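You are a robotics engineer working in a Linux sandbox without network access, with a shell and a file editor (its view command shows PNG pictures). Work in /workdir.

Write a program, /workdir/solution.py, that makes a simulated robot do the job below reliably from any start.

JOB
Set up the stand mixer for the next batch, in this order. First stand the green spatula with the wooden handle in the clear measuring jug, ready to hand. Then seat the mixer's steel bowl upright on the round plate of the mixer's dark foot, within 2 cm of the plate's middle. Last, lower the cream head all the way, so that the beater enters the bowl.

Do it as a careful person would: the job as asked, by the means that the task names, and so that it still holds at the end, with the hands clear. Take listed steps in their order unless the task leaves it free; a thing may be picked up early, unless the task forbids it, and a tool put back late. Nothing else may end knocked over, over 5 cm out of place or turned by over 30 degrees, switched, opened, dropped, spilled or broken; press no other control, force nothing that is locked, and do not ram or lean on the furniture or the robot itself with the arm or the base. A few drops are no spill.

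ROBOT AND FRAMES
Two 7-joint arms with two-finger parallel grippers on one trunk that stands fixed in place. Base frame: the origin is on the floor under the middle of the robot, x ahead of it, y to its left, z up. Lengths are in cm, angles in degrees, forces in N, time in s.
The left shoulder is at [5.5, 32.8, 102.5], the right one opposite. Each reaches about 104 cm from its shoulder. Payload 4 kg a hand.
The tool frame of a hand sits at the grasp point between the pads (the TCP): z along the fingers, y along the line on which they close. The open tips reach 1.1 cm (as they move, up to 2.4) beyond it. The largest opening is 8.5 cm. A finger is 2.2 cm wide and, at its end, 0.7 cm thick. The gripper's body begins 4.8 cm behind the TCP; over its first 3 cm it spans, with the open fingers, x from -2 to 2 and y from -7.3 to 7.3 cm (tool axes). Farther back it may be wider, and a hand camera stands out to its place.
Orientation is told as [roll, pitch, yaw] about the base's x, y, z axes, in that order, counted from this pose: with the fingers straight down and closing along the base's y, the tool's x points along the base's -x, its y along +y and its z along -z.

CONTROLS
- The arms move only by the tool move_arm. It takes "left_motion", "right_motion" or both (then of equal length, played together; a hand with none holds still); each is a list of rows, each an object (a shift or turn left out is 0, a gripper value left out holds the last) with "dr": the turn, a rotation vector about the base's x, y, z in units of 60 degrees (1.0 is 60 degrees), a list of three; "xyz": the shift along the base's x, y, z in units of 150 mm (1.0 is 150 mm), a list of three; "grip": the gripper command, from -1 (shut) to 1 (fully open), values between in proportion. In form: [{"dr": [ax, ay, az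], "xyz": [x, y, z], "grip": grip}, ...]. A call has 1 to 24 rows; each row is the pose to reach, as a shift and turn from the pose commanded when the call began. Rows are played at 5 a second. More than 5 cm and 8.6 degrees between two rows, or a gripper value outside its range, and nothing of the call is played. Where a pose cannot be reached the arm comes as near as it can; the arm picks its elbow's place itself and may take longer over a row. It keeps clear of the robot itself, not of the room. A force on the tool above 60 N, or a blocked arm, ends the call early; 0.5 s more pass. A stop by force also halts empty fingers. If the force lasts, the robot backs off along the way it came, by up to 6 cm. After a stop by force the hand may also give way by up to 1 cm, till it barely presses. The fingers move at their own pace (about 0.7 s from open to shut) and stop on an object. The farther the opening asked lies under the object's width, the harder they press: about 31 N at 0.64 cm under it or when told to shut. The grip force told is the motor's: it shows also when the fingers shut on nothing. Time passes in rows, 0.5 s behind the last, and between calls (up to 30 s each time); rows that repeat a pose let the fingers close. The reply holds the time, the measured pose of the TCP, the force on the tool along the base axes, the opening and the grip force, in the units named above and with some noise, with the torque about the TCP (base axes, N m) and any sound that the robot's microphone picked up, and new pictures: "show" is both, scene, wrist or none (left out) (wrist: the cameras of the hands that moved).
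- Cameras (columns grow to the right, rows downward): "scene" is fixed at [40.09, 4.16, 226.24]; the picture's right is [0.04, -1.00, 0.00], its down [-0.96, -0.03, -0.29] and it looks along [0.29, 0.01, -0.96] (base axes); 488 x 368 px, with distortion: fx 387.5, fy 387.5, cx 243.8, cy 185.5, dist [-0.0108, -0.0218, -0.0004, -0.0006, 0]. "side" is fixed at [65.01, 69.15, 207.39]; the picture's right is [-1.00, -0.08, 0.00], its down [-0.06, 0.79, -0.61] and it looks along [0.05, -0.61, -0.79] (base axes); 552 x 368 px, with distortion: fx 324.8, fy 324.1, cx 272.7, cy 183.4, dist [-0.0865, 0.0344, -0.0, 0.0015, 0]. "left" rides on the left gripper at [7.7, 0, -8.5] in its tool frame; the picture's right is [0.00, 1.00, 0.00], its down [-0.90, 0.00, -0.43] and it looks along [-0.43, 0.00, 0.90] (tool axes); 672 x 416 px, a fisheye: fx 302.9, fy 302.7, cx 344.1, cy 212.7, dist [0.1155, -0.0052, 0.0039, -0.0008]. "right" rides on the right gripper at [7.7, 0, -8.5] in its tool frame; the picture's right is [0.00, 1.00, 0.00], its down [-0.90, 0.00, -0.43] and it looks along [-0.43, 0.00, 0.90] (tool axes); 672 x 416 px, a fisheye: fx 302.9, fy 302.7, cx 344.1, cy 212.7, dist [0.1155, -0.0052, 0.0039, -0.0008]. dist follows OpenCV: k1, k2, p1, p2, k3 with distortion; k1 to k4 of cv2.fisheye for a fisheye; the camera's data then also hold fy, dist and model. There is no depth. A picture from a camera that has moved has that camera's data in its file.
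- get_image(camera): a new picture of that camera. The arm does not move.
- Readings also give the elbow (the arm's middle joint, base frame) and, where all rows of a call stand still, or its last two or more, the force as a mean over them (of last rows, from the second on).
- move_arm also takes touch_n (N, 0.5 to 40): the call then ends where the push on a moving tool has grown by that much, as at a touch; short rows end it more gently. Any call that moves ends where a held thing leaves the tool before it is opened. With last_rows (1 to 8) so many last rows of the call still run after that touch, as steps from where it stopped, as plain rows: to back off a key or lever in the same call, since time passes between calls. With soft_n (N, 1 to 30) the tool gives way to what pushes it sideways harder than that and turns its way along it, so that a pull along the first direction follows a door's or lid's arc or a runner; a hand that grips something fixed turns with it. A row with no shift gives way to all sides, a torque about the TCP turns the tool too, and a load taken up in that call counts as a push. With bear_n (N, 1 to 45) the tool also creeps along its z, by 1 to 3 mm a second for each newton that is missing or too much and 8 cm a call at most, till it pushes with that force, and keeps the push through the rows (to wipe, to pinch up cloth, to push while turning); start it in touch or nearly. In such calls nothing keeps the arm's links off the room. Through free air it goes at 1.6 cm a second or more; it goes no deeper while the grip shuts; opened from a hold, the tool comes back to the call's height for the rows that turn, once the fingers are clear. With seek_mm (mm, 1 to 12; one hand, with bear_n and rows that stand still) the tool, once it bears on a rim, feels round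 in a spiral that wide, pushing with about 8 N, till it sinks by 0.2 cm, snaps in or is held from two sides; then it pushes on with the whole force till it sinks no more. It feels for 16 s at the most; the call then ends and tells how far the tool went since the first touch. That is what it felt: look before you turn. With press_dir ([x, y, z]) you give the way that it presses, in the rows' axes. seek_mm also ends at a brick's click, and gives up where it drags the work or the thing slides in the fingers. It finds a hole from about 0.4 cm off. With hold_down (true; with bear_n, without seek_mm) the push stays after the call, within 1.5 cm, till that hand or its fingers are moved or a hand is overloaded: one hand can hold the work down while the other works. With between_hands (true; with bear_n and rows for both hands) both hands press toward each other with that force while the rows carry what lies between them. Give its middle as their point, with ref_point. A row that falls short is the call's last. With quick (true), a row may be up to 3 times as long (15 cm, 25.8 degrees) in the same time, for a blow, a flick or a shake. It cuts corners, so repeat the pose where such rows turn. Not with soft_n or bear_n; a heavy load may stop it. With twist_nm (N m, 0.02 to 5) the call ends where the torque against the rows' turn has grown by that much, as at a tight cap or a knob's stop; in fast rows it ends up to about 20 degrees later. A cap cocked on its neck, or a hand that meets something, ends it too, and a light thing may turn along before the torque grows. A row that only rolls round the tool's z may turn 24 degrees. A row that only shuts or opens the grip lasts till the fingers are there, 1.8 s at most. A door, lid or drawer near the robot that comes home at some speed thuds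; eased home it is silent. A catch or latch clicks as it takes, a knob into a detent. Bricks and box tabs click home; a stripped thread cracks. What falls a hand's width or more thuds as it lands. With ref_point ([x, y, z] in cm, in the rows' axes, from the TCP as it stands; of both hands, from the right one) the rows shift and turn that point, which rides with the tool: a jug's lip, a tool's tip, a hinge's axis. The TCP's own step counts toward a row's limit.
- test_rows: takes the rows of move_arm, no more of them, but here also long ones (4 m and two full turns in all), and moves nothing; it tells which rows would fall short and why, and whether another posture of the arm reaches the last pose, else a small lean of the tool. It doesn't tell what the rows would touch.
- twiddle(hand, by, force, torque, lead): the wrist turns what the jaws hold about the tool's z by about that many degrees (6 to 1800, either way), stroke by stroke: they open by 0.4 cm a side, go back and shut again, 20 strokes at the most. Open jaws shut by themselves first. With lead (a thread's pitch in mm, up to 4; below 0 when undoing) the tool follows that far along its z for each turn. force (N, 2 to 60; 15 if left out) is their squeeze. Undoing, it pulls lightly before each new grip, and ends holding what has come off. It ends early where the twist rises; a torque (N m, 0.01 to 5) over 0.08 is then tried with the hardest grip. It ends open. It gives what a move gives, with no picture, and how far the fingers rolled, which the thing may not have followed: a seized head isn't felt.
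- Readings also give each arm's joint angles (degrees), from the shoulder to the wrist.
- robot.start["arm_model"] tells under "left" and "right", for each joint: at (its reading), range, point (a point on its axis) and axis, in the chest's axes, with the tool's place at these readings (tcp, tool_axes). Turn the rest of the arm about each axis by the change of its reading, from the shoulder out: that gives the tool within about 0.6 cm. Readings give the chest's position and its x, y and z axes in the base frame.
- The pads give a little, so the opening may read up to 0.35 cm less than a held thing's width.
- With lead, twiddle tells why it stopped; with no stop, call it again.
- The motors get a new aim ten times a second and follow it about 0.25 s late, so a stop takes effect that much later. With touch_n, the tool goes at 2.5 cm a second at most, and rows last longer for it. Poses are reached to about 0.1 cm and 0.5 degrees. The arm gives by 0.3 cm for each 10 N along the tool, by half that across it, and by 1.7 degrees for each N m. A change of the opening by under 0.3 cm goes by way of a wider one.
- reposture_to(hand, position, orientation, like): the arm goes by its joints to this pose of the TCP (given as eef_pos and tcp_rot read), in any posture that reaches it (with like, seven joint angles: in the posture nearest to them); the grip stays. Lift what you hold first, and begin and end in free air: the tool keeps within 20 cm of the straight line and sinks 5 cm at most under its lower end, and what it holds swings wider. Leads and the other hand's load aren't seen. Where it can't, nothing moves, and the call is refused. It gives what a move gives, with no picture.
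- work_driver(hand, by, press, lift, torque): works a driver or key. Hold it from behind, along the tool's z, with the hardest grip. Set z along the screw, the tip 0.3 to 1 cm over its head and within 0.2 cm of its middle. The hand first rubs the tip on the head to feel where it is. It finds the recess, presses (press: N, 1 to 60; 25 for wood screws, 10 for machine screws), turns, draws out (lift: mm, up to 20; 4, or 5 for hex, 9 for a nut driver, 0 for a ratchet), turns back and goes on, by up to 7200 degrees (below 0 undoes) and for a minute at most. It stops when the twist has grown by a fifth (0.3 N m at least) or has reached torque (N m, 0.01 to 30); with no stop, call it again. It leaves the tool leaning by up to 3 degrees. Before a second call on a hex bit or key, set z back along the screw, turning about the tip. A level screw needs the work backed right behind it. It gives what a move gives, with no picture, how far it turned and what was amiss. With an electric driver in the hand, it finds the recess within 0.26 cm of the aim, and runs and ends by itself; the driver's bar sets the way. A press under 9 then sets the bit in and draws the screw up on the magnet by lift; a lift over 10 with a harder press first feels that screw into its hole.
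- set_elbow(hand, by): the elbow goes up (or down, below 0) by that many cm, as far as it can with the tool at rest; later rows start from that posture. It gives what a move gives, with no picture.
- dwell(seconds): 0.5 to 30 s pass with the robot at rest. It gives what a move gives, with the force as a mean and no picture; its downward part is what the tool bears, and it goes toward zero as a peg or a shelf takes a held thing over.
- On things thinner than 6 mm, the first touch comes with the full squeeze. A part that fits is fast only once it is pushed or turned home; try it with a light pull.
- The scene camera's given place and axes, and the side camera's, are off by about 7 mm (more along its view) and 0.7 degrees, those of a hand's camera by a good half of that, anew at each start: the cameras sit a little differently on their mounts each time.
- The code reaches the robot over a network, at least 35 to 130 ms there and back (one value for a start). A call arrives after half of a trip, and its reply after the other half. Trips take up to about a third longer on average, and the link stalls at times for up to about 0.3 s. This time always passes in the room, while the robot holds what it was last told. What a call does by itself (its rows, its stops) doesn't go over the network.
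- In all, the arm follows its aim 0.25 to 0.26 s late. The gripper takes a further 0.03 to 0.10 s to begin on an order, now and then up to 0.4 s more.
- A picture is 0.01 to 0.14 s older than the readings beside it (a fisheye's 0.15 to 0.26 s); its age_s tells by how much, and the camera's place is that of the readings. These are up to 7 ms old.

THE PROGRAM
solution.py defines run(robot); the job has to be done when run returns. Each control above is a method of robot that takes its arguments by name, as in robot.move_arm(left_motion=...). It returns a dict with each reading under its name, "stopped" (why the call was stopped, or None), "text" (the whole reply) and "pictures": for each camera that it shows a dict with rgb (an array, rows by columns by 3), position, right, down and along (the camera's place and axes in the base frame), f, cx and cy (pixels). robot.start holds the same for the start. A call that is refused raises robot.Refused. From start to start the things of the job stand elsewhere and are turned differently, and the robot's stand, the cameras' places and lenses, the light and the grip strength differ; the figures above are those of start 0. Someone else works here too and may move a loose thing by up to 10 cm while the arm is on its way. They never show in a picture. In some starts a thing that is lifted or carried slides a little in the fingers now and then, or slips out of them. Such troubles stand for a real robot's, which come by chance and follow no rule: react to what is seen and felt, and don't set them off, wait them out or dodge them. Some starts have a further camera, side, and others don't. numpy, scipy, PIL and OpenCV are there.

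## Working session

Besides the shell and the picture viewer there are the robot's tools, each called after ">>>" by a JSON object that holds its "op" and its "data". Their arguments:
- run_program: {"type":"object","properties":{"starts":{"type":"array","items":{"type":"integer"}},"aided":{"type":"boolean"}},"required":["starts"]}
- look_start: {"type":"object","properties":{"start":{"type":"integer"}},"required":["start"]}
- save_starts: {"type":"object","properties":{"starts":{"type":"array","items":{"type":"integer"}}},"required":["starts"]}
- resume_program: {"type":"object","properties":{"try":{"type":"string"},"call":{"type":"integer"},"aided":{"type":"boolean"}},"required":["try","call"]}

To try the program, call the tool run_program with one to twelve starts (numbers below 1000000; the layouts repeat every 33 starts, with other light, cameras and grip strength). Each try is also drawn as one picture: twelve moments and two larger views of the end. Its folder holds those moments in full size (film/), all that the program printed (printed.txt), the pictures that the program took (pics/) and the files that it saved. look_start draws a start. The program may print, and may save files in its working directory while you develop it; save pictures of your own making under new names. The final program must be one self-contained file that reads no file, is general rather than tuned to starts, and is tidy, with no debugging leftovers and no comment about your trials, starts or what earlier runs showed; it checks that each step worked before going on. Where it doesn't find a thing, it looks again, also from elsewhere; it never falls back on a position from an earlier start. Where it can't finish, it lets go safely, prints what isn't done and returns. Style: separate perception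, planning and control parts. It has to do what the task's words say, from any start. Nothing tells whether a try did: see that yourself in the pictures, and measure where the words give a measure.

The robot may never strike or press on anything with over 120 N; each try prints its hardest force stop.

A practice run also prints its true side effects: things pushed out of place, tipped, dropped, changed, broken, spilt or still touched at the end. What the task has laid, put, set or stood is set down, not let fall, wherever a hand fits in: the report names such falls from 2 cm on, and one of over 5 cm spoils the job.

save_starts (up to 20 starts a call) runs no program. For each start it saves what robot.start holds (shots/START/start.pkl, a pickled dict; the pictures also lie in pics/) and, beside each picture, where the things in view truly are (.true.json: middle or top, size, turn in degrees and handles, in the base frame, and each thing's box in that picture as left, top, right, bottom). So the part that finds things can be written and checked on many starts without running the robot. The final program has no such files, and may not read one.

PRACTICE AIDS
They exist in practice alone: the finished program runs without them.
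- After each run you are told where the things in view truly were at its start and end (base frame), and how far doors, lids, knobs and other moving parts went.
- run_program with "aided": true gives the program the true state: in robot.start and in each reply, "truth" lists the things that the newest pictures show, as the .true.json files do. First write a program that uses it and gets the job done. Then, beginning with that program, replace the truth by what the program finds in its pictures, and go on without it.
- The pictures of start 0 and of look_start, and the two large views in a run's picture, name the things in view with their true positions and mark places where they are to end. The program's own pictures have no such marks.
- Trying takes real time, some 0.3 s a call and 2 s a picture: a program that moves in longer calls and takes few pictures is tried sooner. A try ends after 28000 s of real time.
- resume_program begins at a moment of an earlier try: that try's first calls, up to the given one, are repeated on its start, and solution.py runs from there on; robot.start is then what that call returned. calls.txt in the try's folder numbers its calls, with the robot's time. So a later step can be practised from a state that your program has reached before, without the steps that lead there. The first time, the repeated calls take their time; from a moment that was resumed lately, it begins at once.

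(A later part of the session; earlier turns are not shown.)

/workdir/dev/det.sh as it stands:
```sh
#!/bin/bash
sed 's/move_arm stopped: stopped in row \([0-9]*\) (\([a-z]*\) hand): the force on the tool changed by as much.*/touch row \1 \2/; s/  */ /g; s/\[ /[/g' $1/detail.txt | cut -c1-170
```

```bash
cd /workdir; for r in runs/026*; do cp $r/log.pkl data/$(basename $r).pkl; done; dev/det.sh runs/026_start82 | sed -n '1,/== seat_bowl/p' | cut -c1-150 | head -150
```

```text
== survey call 0 t=0 cpu=0
 find mixer v4+4 True s0.57 1.4s [72.54 -4.67 90. ] yaw -0 tilt 0 err [-0.16 0.33 -0. ] 0.1deg
 find bowl v4+4 True s0.53 1.6s [73.43 25.61 90. ] yaw -5 tilt 0 err [-0.01 0.06 -0. ] 4.6deg
 find bag v4+4 True s0.51 1.2s [89.03 -60.96 90.07] yaw -1 tilt 0 
 map_room bag v4+4 s0.51 1.8s [89.03 -60.96 90.07] yaw -1 tilt 0 
 jug_places v4+4 s0.00 4.5s [[72.09 -37.44] [78.33 -52.52] [79.89 42.04] [101.15 12.68]] 
 spot_jug jug v8+4 True s0.26 0.2s [72.14 -37.64 90.01] yaw 2 tilt 0 err [-0.26 0.36 0.01] 0.0deg
== stand_spatula call 26 t=47 cpu=11
 find spatula v12+4 True s0.56 4.0s [52.56 -15.75 90.72] yaw 82 tilt 0 err [-0.24 0.15 0.07] 0.3deg
 track jug v12+4 True s0.21 0.5s [72.31 -37.67 89.96] yaw -0 tilt 0 err [-0.09 0.33 -0.04] 0.0deg
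 track spatula v16+1 True s0.64 0.2s [52.8 -15.87 90.7 ] yaw 82 tilt 0 err [0. 0.03 0.05] 0.2deg
 track spatula v17+1 True s0.64 0.2s [52.81 -15.89 90.69] yaw 82 tilt 0 err [0.01 0.01 0.04] 0.2deg
 track spatula v18+1 True s0.61 0.2s [52.8 -15.87 90.69] yaw 82 tilt 0 err [0. 0.03 0.04] 0.2deg
 in_hand spatula v19+1 s0.57 0.2s [52.83 -15.86 96.14] yaw 82 tilt 1 err [0.03 0.04 0.04] 0.0deg
 track jug v20+4 False s0.12 0.4s [72.32 -37.85 89.97] yaw 0 tilt 0 err [-0.08 0.15 -0.03] 0.0deg
 track jug v24+4 False s0.13 0.5s [72.32 -37.85 89.97] yaw 0 tilt 0 err [-0.08 0.15 -0.03] 0.0deg
 track jug v28+4 False s0.11 0.4s [72.32 -37.85 89.97] yaw 0 tilt 0 err [-0.08 0.15 -0.03] 0.0deg
 jug_places v32+3 s0.00 2.6s [[72.31 -37.8 ] [80.38 42.16] [101.07 16.15] [76.26 -53.68]] 
 spot_jug jug v35+4 True s0.19 0.4s [72.41 -37.82 90.03] yaw 3 tilt 0 err [0.01 0.18 0.03] 0.0deg
Trouble: the jug had to be found anew.
== stand_spatula call 77 t=110 cpu=26
 track jug v39+4 True s0.16 0.5s [72.46 -37.82 90.02] yaw 3 tilt 0 err [0.06 0.18 0.02] 0.0deg
 in_hand spatula v43+4 s0.38 2.0s [71.93 -37.35 122.28] yaw -67 tilt 88 err [0.03 0.05 0.28] 0.0deg
 stays jug v43+4 True s0.18 0.4s [72.54 -37.8 90.01] yaw 3 tilt 0 err [0.14 0.2 0.01] 0.0deg
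 in_hand spatula v47+4 s0.42 2.6s [72.08 -37.12 121.73] yaw -120 tilt 90 err [0.08 0.08 0.13] 0.0deg
 stays jug v47+4 True s0.18 0.4s [72.6 -37.8 90. ] yaw 3 tilt 0 err [0.2 0.2 0. ] 0.0deg
 [97] touch row 7 right
 stays jug v51+3 False s0.19 0.3s [72.6 -37.8 90. ] yaw 3 tilt 0 err [0.2 0.2 0. ] 0.0deg
Trouble: the blade isn't seen and felt to be on the jug's floor.
== stand_spatula call 103 t=152 cpu=34
 track jug v54+4 True s0.15 0.4s [72.52 -37.81 90.03] yaw 4 tilt 0 err [0.12 0.19 0.03] 0.0deg
 [110] move_arm stopped: stopped in row 15 (right hand): the held thing left the tool; the commanded pose is now the measured one
Trouble: the right arm stopped: stopped in row 15 (right hand): the held thing left the tool; the commanded pose is now the measured one.
== stand_spatula call 112 t=167 cpu=35
 find spatula v58+4 True s0.53 3.5s [58.57 -28.11 90.63] yaw 96 tilt 0 shifted [-0.15 -5.71 0.63] err [-0.13 0.09 -0.02] 0.2deg
 track jug v58+4 True s0.18 0.4s [72.44 -37.9 90.03] yaw 4 tilt 0 err [0.04 0.1 0.03] 0.0deg
 track spatula v62+1 True s0.62 0.3s [58.69 -28.15 90.67] yaw 96 tilt 0 err [-0.01 0.05 0.02] 0.0deg
 track spatula v63+1 True s0.61 0.3s [58.7 -28.13 90.67] yaw 96 tilt 0 err [0. 0.07 0.02] 0.1deg
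 track spatula v64+1 True s0.56 0.3s [58.73 -28.16 90.67] yaw 96 tilt 0 err [0.03 0.04 0.02] 0.2deg
Trouble: the spatula isn't in the fingers.
== stand_spatula call 138 t=207 cpu=42
 find spatula v65+4 True s0.53 3.8s [59. -28.04 90.67] yaw 101 tilt 0 err [-0.1 0.06 0.02] 0.5deg
 track jug v65+4 True s0.19 0.4s [72.43 -37.89 90.02] yaw 4 tilt 0 err [0.03 0.11 0.02] 0.0deg
 track spatula v69+1 True s0.64 0.1s [59.08 -28.14 90.67] yaw 102 tilt 0 err [-0.02 -0.04 0.02] 0.5deg
 track spatula v70+1 True s0.63 0.1s [59.09 -28.21 90.68] yaw 102 tilt 0 err [-0.01 -0.11 0.03] 0.5deg
 track spatula v71+1 True s0.60 0.1s [59.08 -28.23 90.69] yaw 102 tilt 0 err [-0.02 -0.13 0.04] 0.5deg
 [157] move_arm stopped: stopped in row 2 (right hand): the held thing left the tool; the commanded pose is now the measured one
Trouble: the right arm stopped: stopped in row 2 (right hand): the held thing left the tool; the commanded pose is now the measured one.
== stand_spatula call 159 t=240 cpu=48
 find spatula v72+4 True s0.54 4.9s [59.04 -28.2 90.65] yaw 102 tilt 0 err [-0.06 0.1 -0. ] 0.1deg
 track jug v72+4 True s0.19 0.5s [72.5 -37.91 90.01] yaw 4 tilt 0 err [0.1 0.09 0.01] 0.0deg
 track spatula v76+1 True s0.62 0.2s [59.11 -28.21 90.66] yaw 102 tilt 0 err [0.01 0.09 0.01] 0.2deg
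 track spatula v77+1 True s0.63 0.2s [59.07 -28.25 90.66] yaw 102 tilt 0 err [-0.03 0.05 0.01] 0.2deg
 track spatula v78+1 True s0.60 0.1s [59.04 -28.29 90.67] yaw 102 tilt 0 err [-0.06 0.01 0.02] 0.1deg
 in_hand spatula v79+1 s0.60 0.3s [59.17 -28.41 96.44] yaw 102 tilt 0 err [0.07 -0.21 0.24] 0.2deg
 [182] touch row 3 right
Trouble: the spatula can't be stood in the jug with this grip.
== stand_spatula call 184 t=286 cpu=57
 find spatula v80+4 True s0.57 5.1s [56.09 -19.32 90.63] yaw 82 tilt 0 err [-0.01 -0.02 -0.02] 0.4deg
 track jug v80+4 True s0.18 0.5s [72.52 -37.93 90. ] yaw 4 tilt 0 err [0.12 0.07 0. ] 0.0deg
 track spatula v84+1 True s0.63 0.3s [56.13 -19.29 90.64] yaw 82 tilt 0 err [0.03 0.01 -0.01] 0.5deg
 track spatula v85+1 True s0.62 0.3s [56.12 -19.2 90.65] yaw 83 tilt 0 err [0.02 0.1 -0. ] 0.5deg
 track spatula v86+1 True s0.60 0.2s [56.11 -19.23 90.64] yaw 82 tilt 0 err [0.01 0.07 -0.01] 0.5deg
 in_hand spatula v87+1 s0.58 0.2s [56.04 -19.23 96.15] yaw 82 tilt 1 err [-0.06 0.07 0.05] 0.7deg
 track jug v88+4 True s0.15 0.5s [72.84 -38.36 90.04] yaw 12 tilt 0 err [0.44 -0.36 0.04] 0.0deg
 [217] move_arm stopped: stopped in row 13 (right hand): the held thing left the tool; the commanded pose is now the measured one
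Trouble: the right arm stopped: stopped in row 13 (right hand): the held thing left the tool; the commanded pose is now the measured one.
== stand_spatula call 219 t=344 cpu=69
Trouble: the left arm can't get to where it is needed.
== stand_spatula call 219 t=344 cpu=74
Trouble: the left arm can't get to where it is needed.
== stand_spatula call 219 t=344 cpu=79
Trouble: the left arm can't get to where it is needed.
== stand_spatula call 219 t=344 cpu=83
 find spatula v92+4 True s0.52 3.7s [60.92 -29.6 90.69] yaw 92 tilt 0 shifted [0.41 -5.95 0.69] err [0.12 -0.1 0.04] 0.1deg
 track jug v92+4 True s0.19 0.4s [72.73 -38.25 89.99] yaw 12 tilt 0 err [0.33 -0.25 -0.01] 0.0deg
 track spatula v96+1 True s0.60 0.2s [60.97 -29.68 90.71] yaw 92 tilt 0 err [0.17 -0.18 0.06] 0.3deg
 track spatula v97+1 True s0.60 0.2s [60.99 -29.7 90.7 ] yaw 92 tilt 0 err [0.19 -0.2 0.05] 0.3deg
 track spatula v98+1 True s0.57 0.2s [60.99 -29.73 90.67] yaw 92 tilt 0 err [0.19 -0.23 0.02] 0.3deg
 [247] move_arm stopped: stopped in row 2 (right hand): the held thing left the tool; the commanded pose is now the measured one
Trouble: the right arm stopped: stopped in row 2 (right hand): the held thing left the tool; the commanded pose is now the measured one.
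== stand_spatula call 249 t=409 cpu=90
 find spatula v99+4 True s0.52 3.6s [61. -29.66 90.69] yaw 91 tilt 0 err [0.2 -0.16 0.04] 0.6deg
 track jug v99+4 True s0.20 0.4s [72.74 -38.26 89.98] yaw 12 tilt 1 err [0.34 -0.26 -0.02] 0.0deg
 track spatula v103+1 True s0.60 0.2s [61.01 -29.65 90.69] yaw 90 tilt 0 err [0.21 -0.15 0.04] 0.4deg
 track spatula v104+1 True s0.61 0.3s [60.98 -29.73 90.7 ] yaw 90 tilt 0 err [0.18 -0.23 0.05] 0.5deg
 track spatula v105+1 True s0.58 0.2s [60.97 -29.8 90.68] yaw 91 tilt 0 err [0.17 -0.3 0.03] 0.5deg
 [268] move_arm stopped: stopped in row 2 (right hand): the held thing left the tool; the commanded pose is now the measured one
Trouble: the right arm stopped: stopped in row 2 (right hand): the held thing left the tool; the commanded pose is now the measured one.
== stand_spatula call 270 t=442 cpu=97
 find spatula v106+4 True s0.53 3.7s [61.3 -29.4 90.68] yaw 92 tilt 0 err [0.1 -0.2 0.03] 0.1deg
 track jug v106+4 True s0.19 0.4s [72.77 -38.28 89.98] yaw 12 tilt 1 err [0.37 -0.28 -0.02] 0.0deg
 track spatula v110+1 True s0.60 0.2s [61.29 -29.47 90.7 ] yaw 92 tilt 0 err [0.09 -0.27 0.05] 0.1deg
 track spatula v111+1 True s0.59 0.3s [61.3 -29.49 90.71] yaw 92 tilt 0 err [0.1 -0.29 0.06] 0.2deg
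 track spatula v112+1 True s0.58 0.2s [61.27 -29.56 90.69] yaw 92 tilt 0 err [0.07 -0.36 0.04] 0.3deg
 in_hand spatula v113+1 s0.59 0.2s [61.41 -29.49 95.99] yaw 93 tilt 0 err [0.11 -0.49 -0.11] 0.4deg
 [293] touch row 3 right
Trouble: the spatula can't be stood in the jug with this grip.
== stand_spatula call 295 t=482 cpu=104
 find spatula v114+4 True s0.56 4.1s [55.5 -29.29 90.66] yaw 73 tilt 0 err [0.1 -0.19 0.01] 0.4deg
 track jug v114+4 True s0.20 0.4s [72.72 -38.3 89.98] yaw 13 tilt 1 err [0.32 -0.3 -0.02] 0.0deg
 track spatula v118+1 True s0.63 0.2s [55.23 -29.03 90.68] yaw 73 tilt 0 err [-0.17 0.07 0.03] 0.2deg
 track spatula v119+1 True s0.62 0.2s [55.25 -28.97 90.67] yaw 73 tilt 0 err [-0.15 0.13 0.02] 0.1deg
 track spatula v120+1 True s0.61 0.2s [55.27 -28.98 90.67] yaw 73 tilt 0 err [-0.13 0.12 0.02] 0.1deg
 in_hand spatula v121+1 s0.59 0.2s [55.34 -29.08 96.16] yaw 73 tilt 1 err [-0.06 0.02 0.06] 0.4deg
 track jug v122+4 True s0.24 0.5s [72.61 -37.9 89.97] yaw 13 tilt 1 err [0.21 0.1 -0.03] 0.0deg
 in_hand spatula v126+4 s0.35 2.2s [72.6 -37.88 122.31] yaw -54 tilt 82 err [-0.1 0.02 0.31] 0.0deg
 in_hand spatula v130+4 s0.42 2.2s [72.1 -37.16 121.75] yaw -107 tilt 90 err [0. 0.04 0.25] 0.0deg
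 [338] touch row 7 right
 [342] touch row 1 right
 find spatula v137+4 True s0.41 4.2s [75.48 -40.99 102.92] yaw 130 tilt 68 shifted [3.02 -3.3 -1.03] err [0.08 0.21 0.22] 0.0deg
 track jug v137+4 True s0.19 0.4s [72.47 -37.89 89.94] yaw 14 tilt 1 err [0.17 0.11 -0.06] 0.0deg
== seat_bowl call 355 t=572 cpu=125
```

View /workdir/runs/026_start82/film.png

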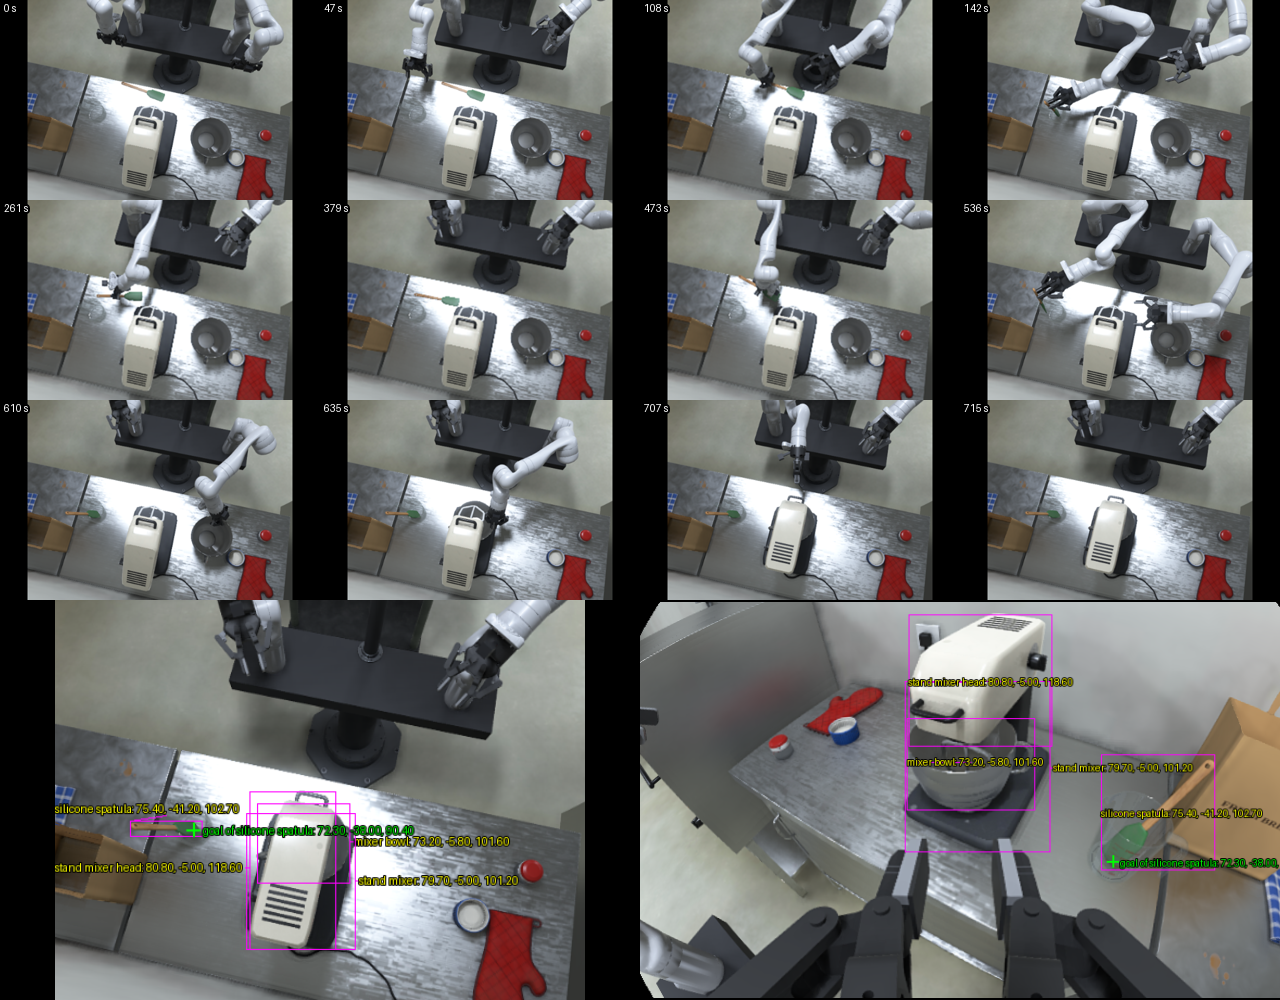

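```bash
cd /workdir; ls; wc -l src/*.py; cat src/70_job.py
```

```text
data
dev
pics
runs
shots
solution.py
src
start0
   127 src/10_geometry.py
    75 src/20_shapes.py
   112 src/30_models.py
   270 src/32_view.py
   271 src/34_search.py
   173 src/36_eyes.py
   258 src/40_kinematics.py
   159 src/50_motion.py
   272 src/55_plans.py
   120 src/60_control.py
   474 src/70_job.py
  2311 total


# ======================================================================================
# The job
# ======================================================================================

WIDTHS = {"spatula": (0.9, 3.0), "bowl": (0.15, 2.4)}       # openings at which a hand holds the thing
SEAT_TOLERANCE = 1.7
HEAD_TOLERANCE = 1.5 * DEG
BOWL_STAGE = 9      # how far the bowl is carried between two looks
PATIENCE = 4
ATTEMPTS = 25


@dataclass
class Hold:
    """A thing in a hand."""
    hand: Hand
    name: str
    held: np.ndarray        # its pose in the tool frame
    gripped: np.ndarray     # the same when the fingers closed on it
    posture: np.ndarray     # the arm's posture then
    home: np.ndarray        # a pose in which it can be set down

    @property
    def pose(self):
        return self.hand.tool @ self.held

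    @property
    def sunk(self):
        """How far it has slid down its own z axis in the fingers."""
        return inv(self.held)[2, 3] - inv(self.gripped)[2, 3]

    @property
    def firm(self):
        least, most = WIDTHS[self.name]
        return least < self.hand.opening < most


class Worker:
    """Moving, looking and holding: what the steps of the job are made of."""

    def __init__(self, robot):
        self.rig, self.eyes = Rig(robot), Eyes()
        self.hold = None
        self.focus = self.eyes.focus(self.rig.first_views())
        self.parked = set()
        self.dead_ends = {name: [] for name in HANDS}
        self.poor_views = []
        self.jug_berth = JUG_HANDLE

    @property
    def scene(self):
        scene = replace(self.eyes.scene(), jug_berth=self.jug_berth)
        return replace(scene, **{self.hold.name: self.hold.pose}) if self.hold else scene

    # ---- getting about

    def planner(self, hand, reserved=None):
        """A planner for this hand; it keeps clear of what the other is to do by the `reserved` plan."""
        other = self.rig.other(hand)
        coming = [other.arm.balls(q, PINCH) + [0, 0, 0, 3] for q in reserved.postures[::4]] if reserved else []
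        return Planner(hand.arm, hand.posture, self.scene, self.rig.shoulders, np.vstack([other.balls] + coming),
                       self.dead_ends[hand.name])

    def travel(self, hand, posture):
        """Take the arm through free air to a posture; returns whether there was a way."""
        planner, hold = self.planner(hand), self.hold
        if hold and hold.hand is hand:
            space = planner.space(hand.opening, placed(hold.held, LOADS[hold.name]), **{hold.name: None})
            route = plan_route(space, hand.posture, posture, planner.landing_risk)
        else:
            route = plan_route(planner.space(hand.opening), hand.posture, posture)
        if route is None:
            self.dead_ends[hand.name].append(posture)
            return False
        self.parked.discard(hand.name)
        hand.travel(route)
        return True

    def go(self, hand, planning, reserved=None):
        """Take the hand to the first pose of the plan that `planning` makes with its planner."""
        for _ in range(3):
            plan = planning(self.planner(hand, reserved))
            if plan and self.travel(hand, plan.postures[0]):
                return
        raise Trouble(f"the {hand.name} arm can't get to where it is needed")

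    def park(self, *hands):
        """Take the hands out of the way, to where their cameras see the workplace."""
        for hand in hands:
            if hand.name not in self.parked:
                self.go(hand, lambda planner: planner.overview(self.focus))
                self.parked.add(hand.name)

    def best_hand(self, name, cost):
        """The hand for which `cost`, given its planner, is least."""
        costs = [cost(self.planner(hand)) for hand in self.rig.hands]
        if np.isinf(min(costs)):
            self.make_room()
            raise Trouble(f"neither hand can get at the {name}")
        return self.rig.hands[np.argmin(costs)]

    def make_room(self):
        """For want of any other way, the next try may go nearer to the jug."""
        self.jug_berth = max(self.jug_berth - 1.7, JUG_RADIUS + 1)

    def home_in(self, hand, planning, observe):
        """Look and correct the hand's pose above its work till nothing changes any more; returns the plan."""
        corrected = False
        for _ in range(8):
            observe()
            plan = planning(self.planner(hand), stay=True)
            if plan is None:
                self.go(hand, planning)
                corrected = False
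                continue
            move, rotvec = difference(hand.tool, plan.poses["above"])
            hand.glide([plan.poses["above"]])
            if corrected and norm(move) < 0.6 and norm(rotvec) < 4 * DEG:
                return plan
            corrected = True
        raise Trouble("what is seen keeps changing")

    # ---- looking

    def look(self, *hands, fixed=False):
        if self.hold:
            self.eyes.put(self.hold.name, self.hold.pose)
        return self.rig.look(*hands, fixed=fixed)

    def track(self, name, views):
        if not self.eyes.track(name, views):
            raise Trouble(f"the {name} doesn't show where it is expected")

    def locate(self, *names):
        """Make sure where these things are, looking from more and more places if need be."""
        free = [hand for hand in self.rig.hands if not (self.hold and self.hold.hand is hand)]
        views = []
        for aside in (0, -35, 35):
            target = self.focus + heading(bearing(self.focus) + np.pi / 2) * aside
            for hand in free:
                if aside:
                    self.go(hand, lambda planner: planner.overview(target, -aside / 4))
                else:
                    self.park(hand)
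            views += self.look(*free, fixed=not aside)
            names = [name for name in names if not self.eyes.find(name, views)]
            if not names:
                return views
        raise Trouble(f"the {' and the '.join(names)} can't be found")

    def peer(self, hand, name, target, distance, elevation, reserved=None):
        """New views, with this hand's camera near the target and away from where it has seen poorly."""
        self.go(hand, lambda planner: planner.close_view(name, target, distance, elevation, self.poor_views), reserved)
        return self.look(*self.rig.hands, fixed=True)

    def nearer_hand(self, place):
        return min(self.rig.hands, key=lambda hand: apart(hand.arm.shoulder, place))

    # ---- holding

    @staticmethod
    def reach_around(hand, name, plan):
        if abs(plan.opening - hand.opening) > 0.4:
            hand.grip(plan.opening)
        touched = hand.feel([plan.poses["grasp"]], touch=4)
        if touched and norm(origin(hand.tool) - origin(plan.poses["grasp"])) > 0.6:
            hand.glide([plan.poses["above"]], touch=None)
            raise Trouble(f"the fingers met something on their way to the {name}")

    def pick_up(self, hand, name, planning):
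        self.park(self.rig.other(hand))
        hand.grip(PINCH)
        self.go(hand, planning)
        plan = self.home_in(hand, planning, lambda: self.track(name, self.look(hand)))
        place = origin(getattr(self.scene, name))
        self.reach_around(hand, name, plan)
        if not self.eyes.track(name, self.look(hand)) or apart(origin(getattr(self.scene, name)), place) > 1:
            hand.feel([plan.poses["above"]], touch=5)
            raise Trouble(f"the {name} is no longer where it was")
        hand.grip(0)
        pose = getattr(self.scene, name)
        held = inv(hand.tool) @ pose
        self.hold = Hold(hand, name, held, held, hand.posture, righted(pose) if name == "bowl" else pose)
        self.check_grip()
        hand.glide([shift(EZ * (2.5 if name == "bowl" else SPATULA_LIFT)) @ hand.tool], touch=20)

    def check_grip(self, views=None):
        """Make sure that the thing is still in the fingers and, given views, see how it lies there."""
        hold = self.hold
        if not hold.firm:
            raise Trouble(f"the {hold.name} isn't in the fingers")
        if views:
            pose = self.eyes.in_hand(hold.name, hold.pose, hold.hand.tool, views)
            if pose is None:
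                if hold.name == "bowl":     # the worst is taken to be so
                    hold.held = inv(hold.hand.tool) @ slipped(hold.pose, hold.hand.tool, -EZ * 3, -EX * HANGING / DEG)
                self.put_down(f"it doesn't show how the {hold.name} lies in the fingers")
            hold.held = inv(hold.hand.tool) @ pose

    def let_go(self, opening=PINCH, clear=None):
        hold, self.hold = self.hold, None
        self.eyes.put(hold.name, hold.pose)
        hold.hand.grip(opening)
        hold.hand.glide([shift(EZ * 2.5) @ hold.hand.tool @ shift(-EZ * 5) if clear is None else clear])

    def take_back(self):
        """Bring the held thing back over its home, if there is a way; best along a straight line."""
        hold, hand = self.hold, self.hold.hand
        plan = self.planner(hand).put_back(hold, stay=True)
        if plan:
            hand.glide([plan.poses["over"]], touch=None, pace=0.5)
            return
        rise = WORKTOP + 2 - underside(hold.pose, LOADS[hold.name])
        if rise > 1.5:
            hand.feel([shift(EZ * rise) @ hand.tool], touch=20)
        for _ in range(3):
            plan = self.planner(hand).put_back(hold)
            if plan is None or self.travel(hand, plan.postures[0]):
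                return

    def put_down(self, why):
        """Set the held thing down where it is safe, to be picked up anew."""
        hold = self.hold
        if hold.name != "bowl" or leans(hold.pose) or off_centre(hold.pose, self.scene.mixer) > NEAR_PLATE:
            self.take_back()
        drop = underside(hold.pose, LOADS[hold.name]) - WORKTOP + 3
        hold.hand.feel([shift(-EZ * drop) @ hold.hand.tool], touch=4)
        self.let_go()
        raise Trouble(why)

    def recover(self):
        """A hand that has lost its load, or missed it, opens and draws back."""
        if self.hold and not self.hold.firm:
            hand, pose = self.hold.hand, self.hold.pose
            self.eyes.put(self.hold.name, standing(*origin(pose)[:2], yaw_of(pose)))
            self.hold = None
            hand.grip(PINCH)
            hand.feel([shift(EZ * 2.5) @ hand.tool @ shift(-EZ * 5)], touch=5)


class Job(Worker):
    """The steps of the job. Each begins by looking, so it can be taken up again after any trouble."""

    def __init__(self, robot):
        super().__init__(robot)
        self.steps = {"find the things": self.survey,
                      "stand the spatula in the jug": self.stand_spatula,
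                      "seat the bowl on the plate": self.seat_bowl,
                      "lower the head": self.lower_head}
        self.done = set()

    def carry_on(self):
        self.recover()
        for step in self.steps.values():
            if step not in self.done:
                step()
                self.done.add(step)
                self.jug_berth = JUG_HANDLE

    def give_up(self):
        with suppress(Trouble):
            self.recover()
            if self.hold:
                self.put_down("")
        for hand in self.rig.hands:
            with suppress(Trouble):
                self.park(hand)
        print("Not done:", "; ".join(task for task, step in self.steps.items() if step not in self.done))

    def survey(self):
        views = self.locate("mixer", "bowl")
        self.focus = origin(self.scene.mixer) + EZ * 10
        self.eyes.map_room(views)
        self.find_jug(views)

    def find_jug(self, far_views):
        """The clear jug shows well only from near and above, so each likely place gets a close look."""
        for place in self.eyes.jug_places(far_views):
            hand = self.rig.other(self.hold.hand) if self.hold else self.nearer_hand(place)
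            if not self.hold:
                self.park(self.rig.other(hand))
            if self.eyes.spot_jug(self.peer(hand, "jug", place + EZ * 4, 34, 65 * DEG), place):
                return
        raise Trouble("the jug can't be found")

    # ---- spatula

    def spatula_stands(self):
        self.eyes.track("jug", self.locate("spatula"))
        return stands_in(self.scene.spatula, self.scene.jug)

    def stand_spatula(self):
        if not self.hold:
            if self.spatula_stands():
                return
            self.take_spatula()
        self.lower_spatula(self.hold.hand, self.rig.other(self.hold.hand))
        if not self.spatula_stands():
            raise Trouble("the spatula doesn't stand in the jug")

    def take_spatula(self):
        def cost(planner):
            pick = planner.spatula_pick()
            stand = pick and planner.spatula_stand(inv(pick.poses["grasp"]) @ planner.scene.spatula)
            return cost_of(pick) + (0 if stand else 10)
        hand = self.best_hand("spatula", cost)
        self.pick_up(hand, "spatula", Planner.spatula_pick)
        self.check_grip(self.look(hand))

    def lay_spatula_aside(self, hand):
        plan = self.planner(hand).spatula_draw_in(self.hold.held)
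        if plan:
            hand.glide([plan.poses["aside"]])
            self.hold = replace(self.hold, gripped=self.hold.held, home=plan.poses["down"] @ self.hold.held)
        self.put_down("the spatula can't be stood in the jug with this grip")

    def watch_jug(self, watcher, reserved):
        for _ in range(3):
            target = origin(self.scene.jug) + EZ * 7
            if self.eyes.track("jug", self.peer(watcher, "jug", target, 42, 65 * DEG, reserved)):
                return
            self.poor_views.append(carry(watcher.tool, LENS))
        self.find_jug(self.locate())
        raise Trouble("the jug had to be found anew")

    def jug_stays(self, watcher, views):
        """Whether the jug is still in its place. When view after view is too poor, touch has to tell."""
        if len(self.poor_views) >= PATIENCE or self.eyes.stays("jug", views):
            return True
        self.poor_views.append(carry(watcher.tool, LENS))
        return False

    def lower_spatula(self, hand, watcher):
        """The holding hand can't see the jug under it, so the other one watches."""
        def planning(planner, stay=False):
            return planner.spatula_stand(self.hold.held, stay)

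        def observe():
            views = self.look(watcher, hand, fixed=True)
            self.check_grip(views)
            if not self.jug_stays(watcher, views):
                self.take_back()
                raise Trouble("the jug doesn't show under the spatula")
        plan = self.planner(hand).spatula_carry(self.hold.held) or planning(self.planner(hand))
        if plan is None:
            self.lay_spatula_aside(hand)
        self.watch_jug(watcher, plan)
        plan = self.planner(hand).spatula_carry(self.hold.held)
        if plan:
            hand.glide(plan.stretch("way 0", "above"), touch=None)
        else:
            self.go(hand, planning)
        plan = self.home_in(hand, planning, observe)
        hand.feel([shift(-EZ * 1.5) @ plan.poses["down"]], touch=3)
        short = origin(hand.tool) - origin(plan.poses["down"])
        if short[2] > 1.2 or not self.jug_stays(watcher, self.look(watcher, fixed=True)):
            hand.glide([plan.poses["above"]], touch=None)
            self.take_back()
            raise Trouble("the blade isn't seen and felt to be on the jug's floor")
        offset = shift(short + EZ * 0.15)
        hand.feel([offset @ plan.poses["leant"]], touch=3)
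        self.let_go(PINCH + 1.5, offset @ plan.poses["clear"])

    # ---- bowl

    def bowl_is_seated(self):
        self.locate("mixer", "bowl")
        return is_seated(self.scene.bowl, self.scene.mixer, SEAT_TOLERANCE)

    def take_bowl(self):
        bowl = self.scene.bowl
        if leans(bowl):
            hand = self.best_hand("bowl", lambda planner: cost_of(planner.bowl_raise()))
            self.pick_up(hand, "bowl", Planner.bowl_raise)
            self.put_down("the bowl had tipped and was stood up again")
        if off_centre(bowl, self.scene.mixer) > NEAR_PLATE:
            views = self.peer(self.nearer_hand(origin(bowl)), "bowl", carry(bowl, EZ * BOWL_HEIGHT), 28, 85 * DEG)
            self.track("bowl", views)
            self.eyes.see_bowl_handle(views)
        hand = self.best_hand("bowl", lambda planner: cost_of(planner.bowl_pick()))
        self.pick_up(hand, "bowl", Planner.bowl_pick)

    def seat_bowl(self):
        if not self.hold:
            if self.bowl_is_seated():
                return
            self.take_bowl()
        hand = self.hold.hand
        plan = self.bring_bowl(hand)
        touched = hand.feel([shift(-EZ * 1.5) @ plan.poses["seated"]], touch=4)
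        short = origin(hand.tool) - origin(plan.poses["seated"])
        if not touched or short[2] > 1.2:
            hand.glide([plan.poses["over"]], touch=None)
            raise Trouble("the bowl didn't come to rest on the plate")
        self.let_go()
        self.eyes.track("bowl", self.look(hand))
        if not self.bowl_is_seated():
            raise Trouble("the bowl isn't in the plate's middle")

    def bring_bowl(self, hand):
        """Carry the bowl, stage by stage, to just over the plate's middle; returns the plan for setting it down."""
        righted = False
        for _ in range(14):
            views = self.look(*self.rig.hands, fixed=True)
            self.check_grip(views)
            self.track("mixer", views)
            hold = self.hold
            nearer_home = apart(origin(hold.pose), origin(hold.home)) < off_centre(hold.pose, self.scene.mixer)
            if leans(hold.pose) or (hold.sunk > 1.5 and nearer_home):
                self.put_down("the bowl has slid in the fingers")
            plan = self.planner(hand).bowl_seat(hold.held, righting=0 if righted else 1)
            if plan is None:
                self.make_room()
                self.dead_ends[hand.name].append(hold.posture)
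                self.put_down("the bowl can't be brought to the plate with this grip")
            if "way 0" in plan.poses:
                way = plan.stretch("way 0", "way 12")
                near = apart(origin(np.array(way) @ hold.held), origin(hold.pose)) < BOWL_STAGE
                hand.glide(way[:near.cumprod().sum() + 1], touch=None, pace=0.5)
                continue
            correction = norm(origin(plan.poses["over"]) - origin(hand.tool))
            hand.glide([plan.poses["over"]])
            if righted and correction < 0.5:
                return plan
            righted = True
        raise Trouble("the bowl keeps sliding in the fingers")

    # ---- head

    def lower_head(self):
        self.eyes.see_head(self.locate("mixer"))
        if self.scene.head_angle > HEAD_TOLERANCE:
            self.pull_head(self.best_hand("head", lambda planner: cost_of(planner.head_pull())))
        self.park(*self.rig.hands)
        self.eyes.see_head(self.look(*self.rig.hands, fixed=True))
        if self.scene.head_angle > HEAD_TOLERANCE:
            raise Trouble("the head isn't all the way down")

    def pull_head(self, hand):
        def observe():
            views = self.look(*self.rig.hands, fixed=True)
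            self.track("mixer", views)
            if self.eyes.track("bowl", views) and not is_seated(self.scene.bowl, self.scene.mixer, 2.0):
                self.done.discard(self.seat_bowl)
                raise Trouble("the bowl has left the plate's middle")
        self.park(self.rig.other(hand))
        hand.grip(NARROW)
        self.go(hand, Planner.head_pull)
        plan = self.home_in(hand, Planner.head_pull, observe)
        self.reach_around(hand, "head's bar", plan)
        try:
            hand.grip(0)
            if not 0.6 < hand.opening < 1.8:
                raise Trouble("the head's bar isn't in the fingers")
            hand.feel(plan.stretch("arc 0", "beyond"), touch=15)
        finally:
            hand.grip(NARROW)
            hand.feel([hand.tool @ shift(-EZ * 8)], touch=10)
            self.eyes.see_head(self.look(*self.rig.hands, fixed=True))


def run(robot):
    job = Job(robot)
    for _ in range(ATTEMPTS):
        try:
            job.carry_on()
        except Trouble as trouble:
            print(f"Trouble: {trouble}.")
        else:
            print("Done: the spatula stands in the jug, the bowl is on the plate and the head is down.")
            return
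    job.give_up()
```

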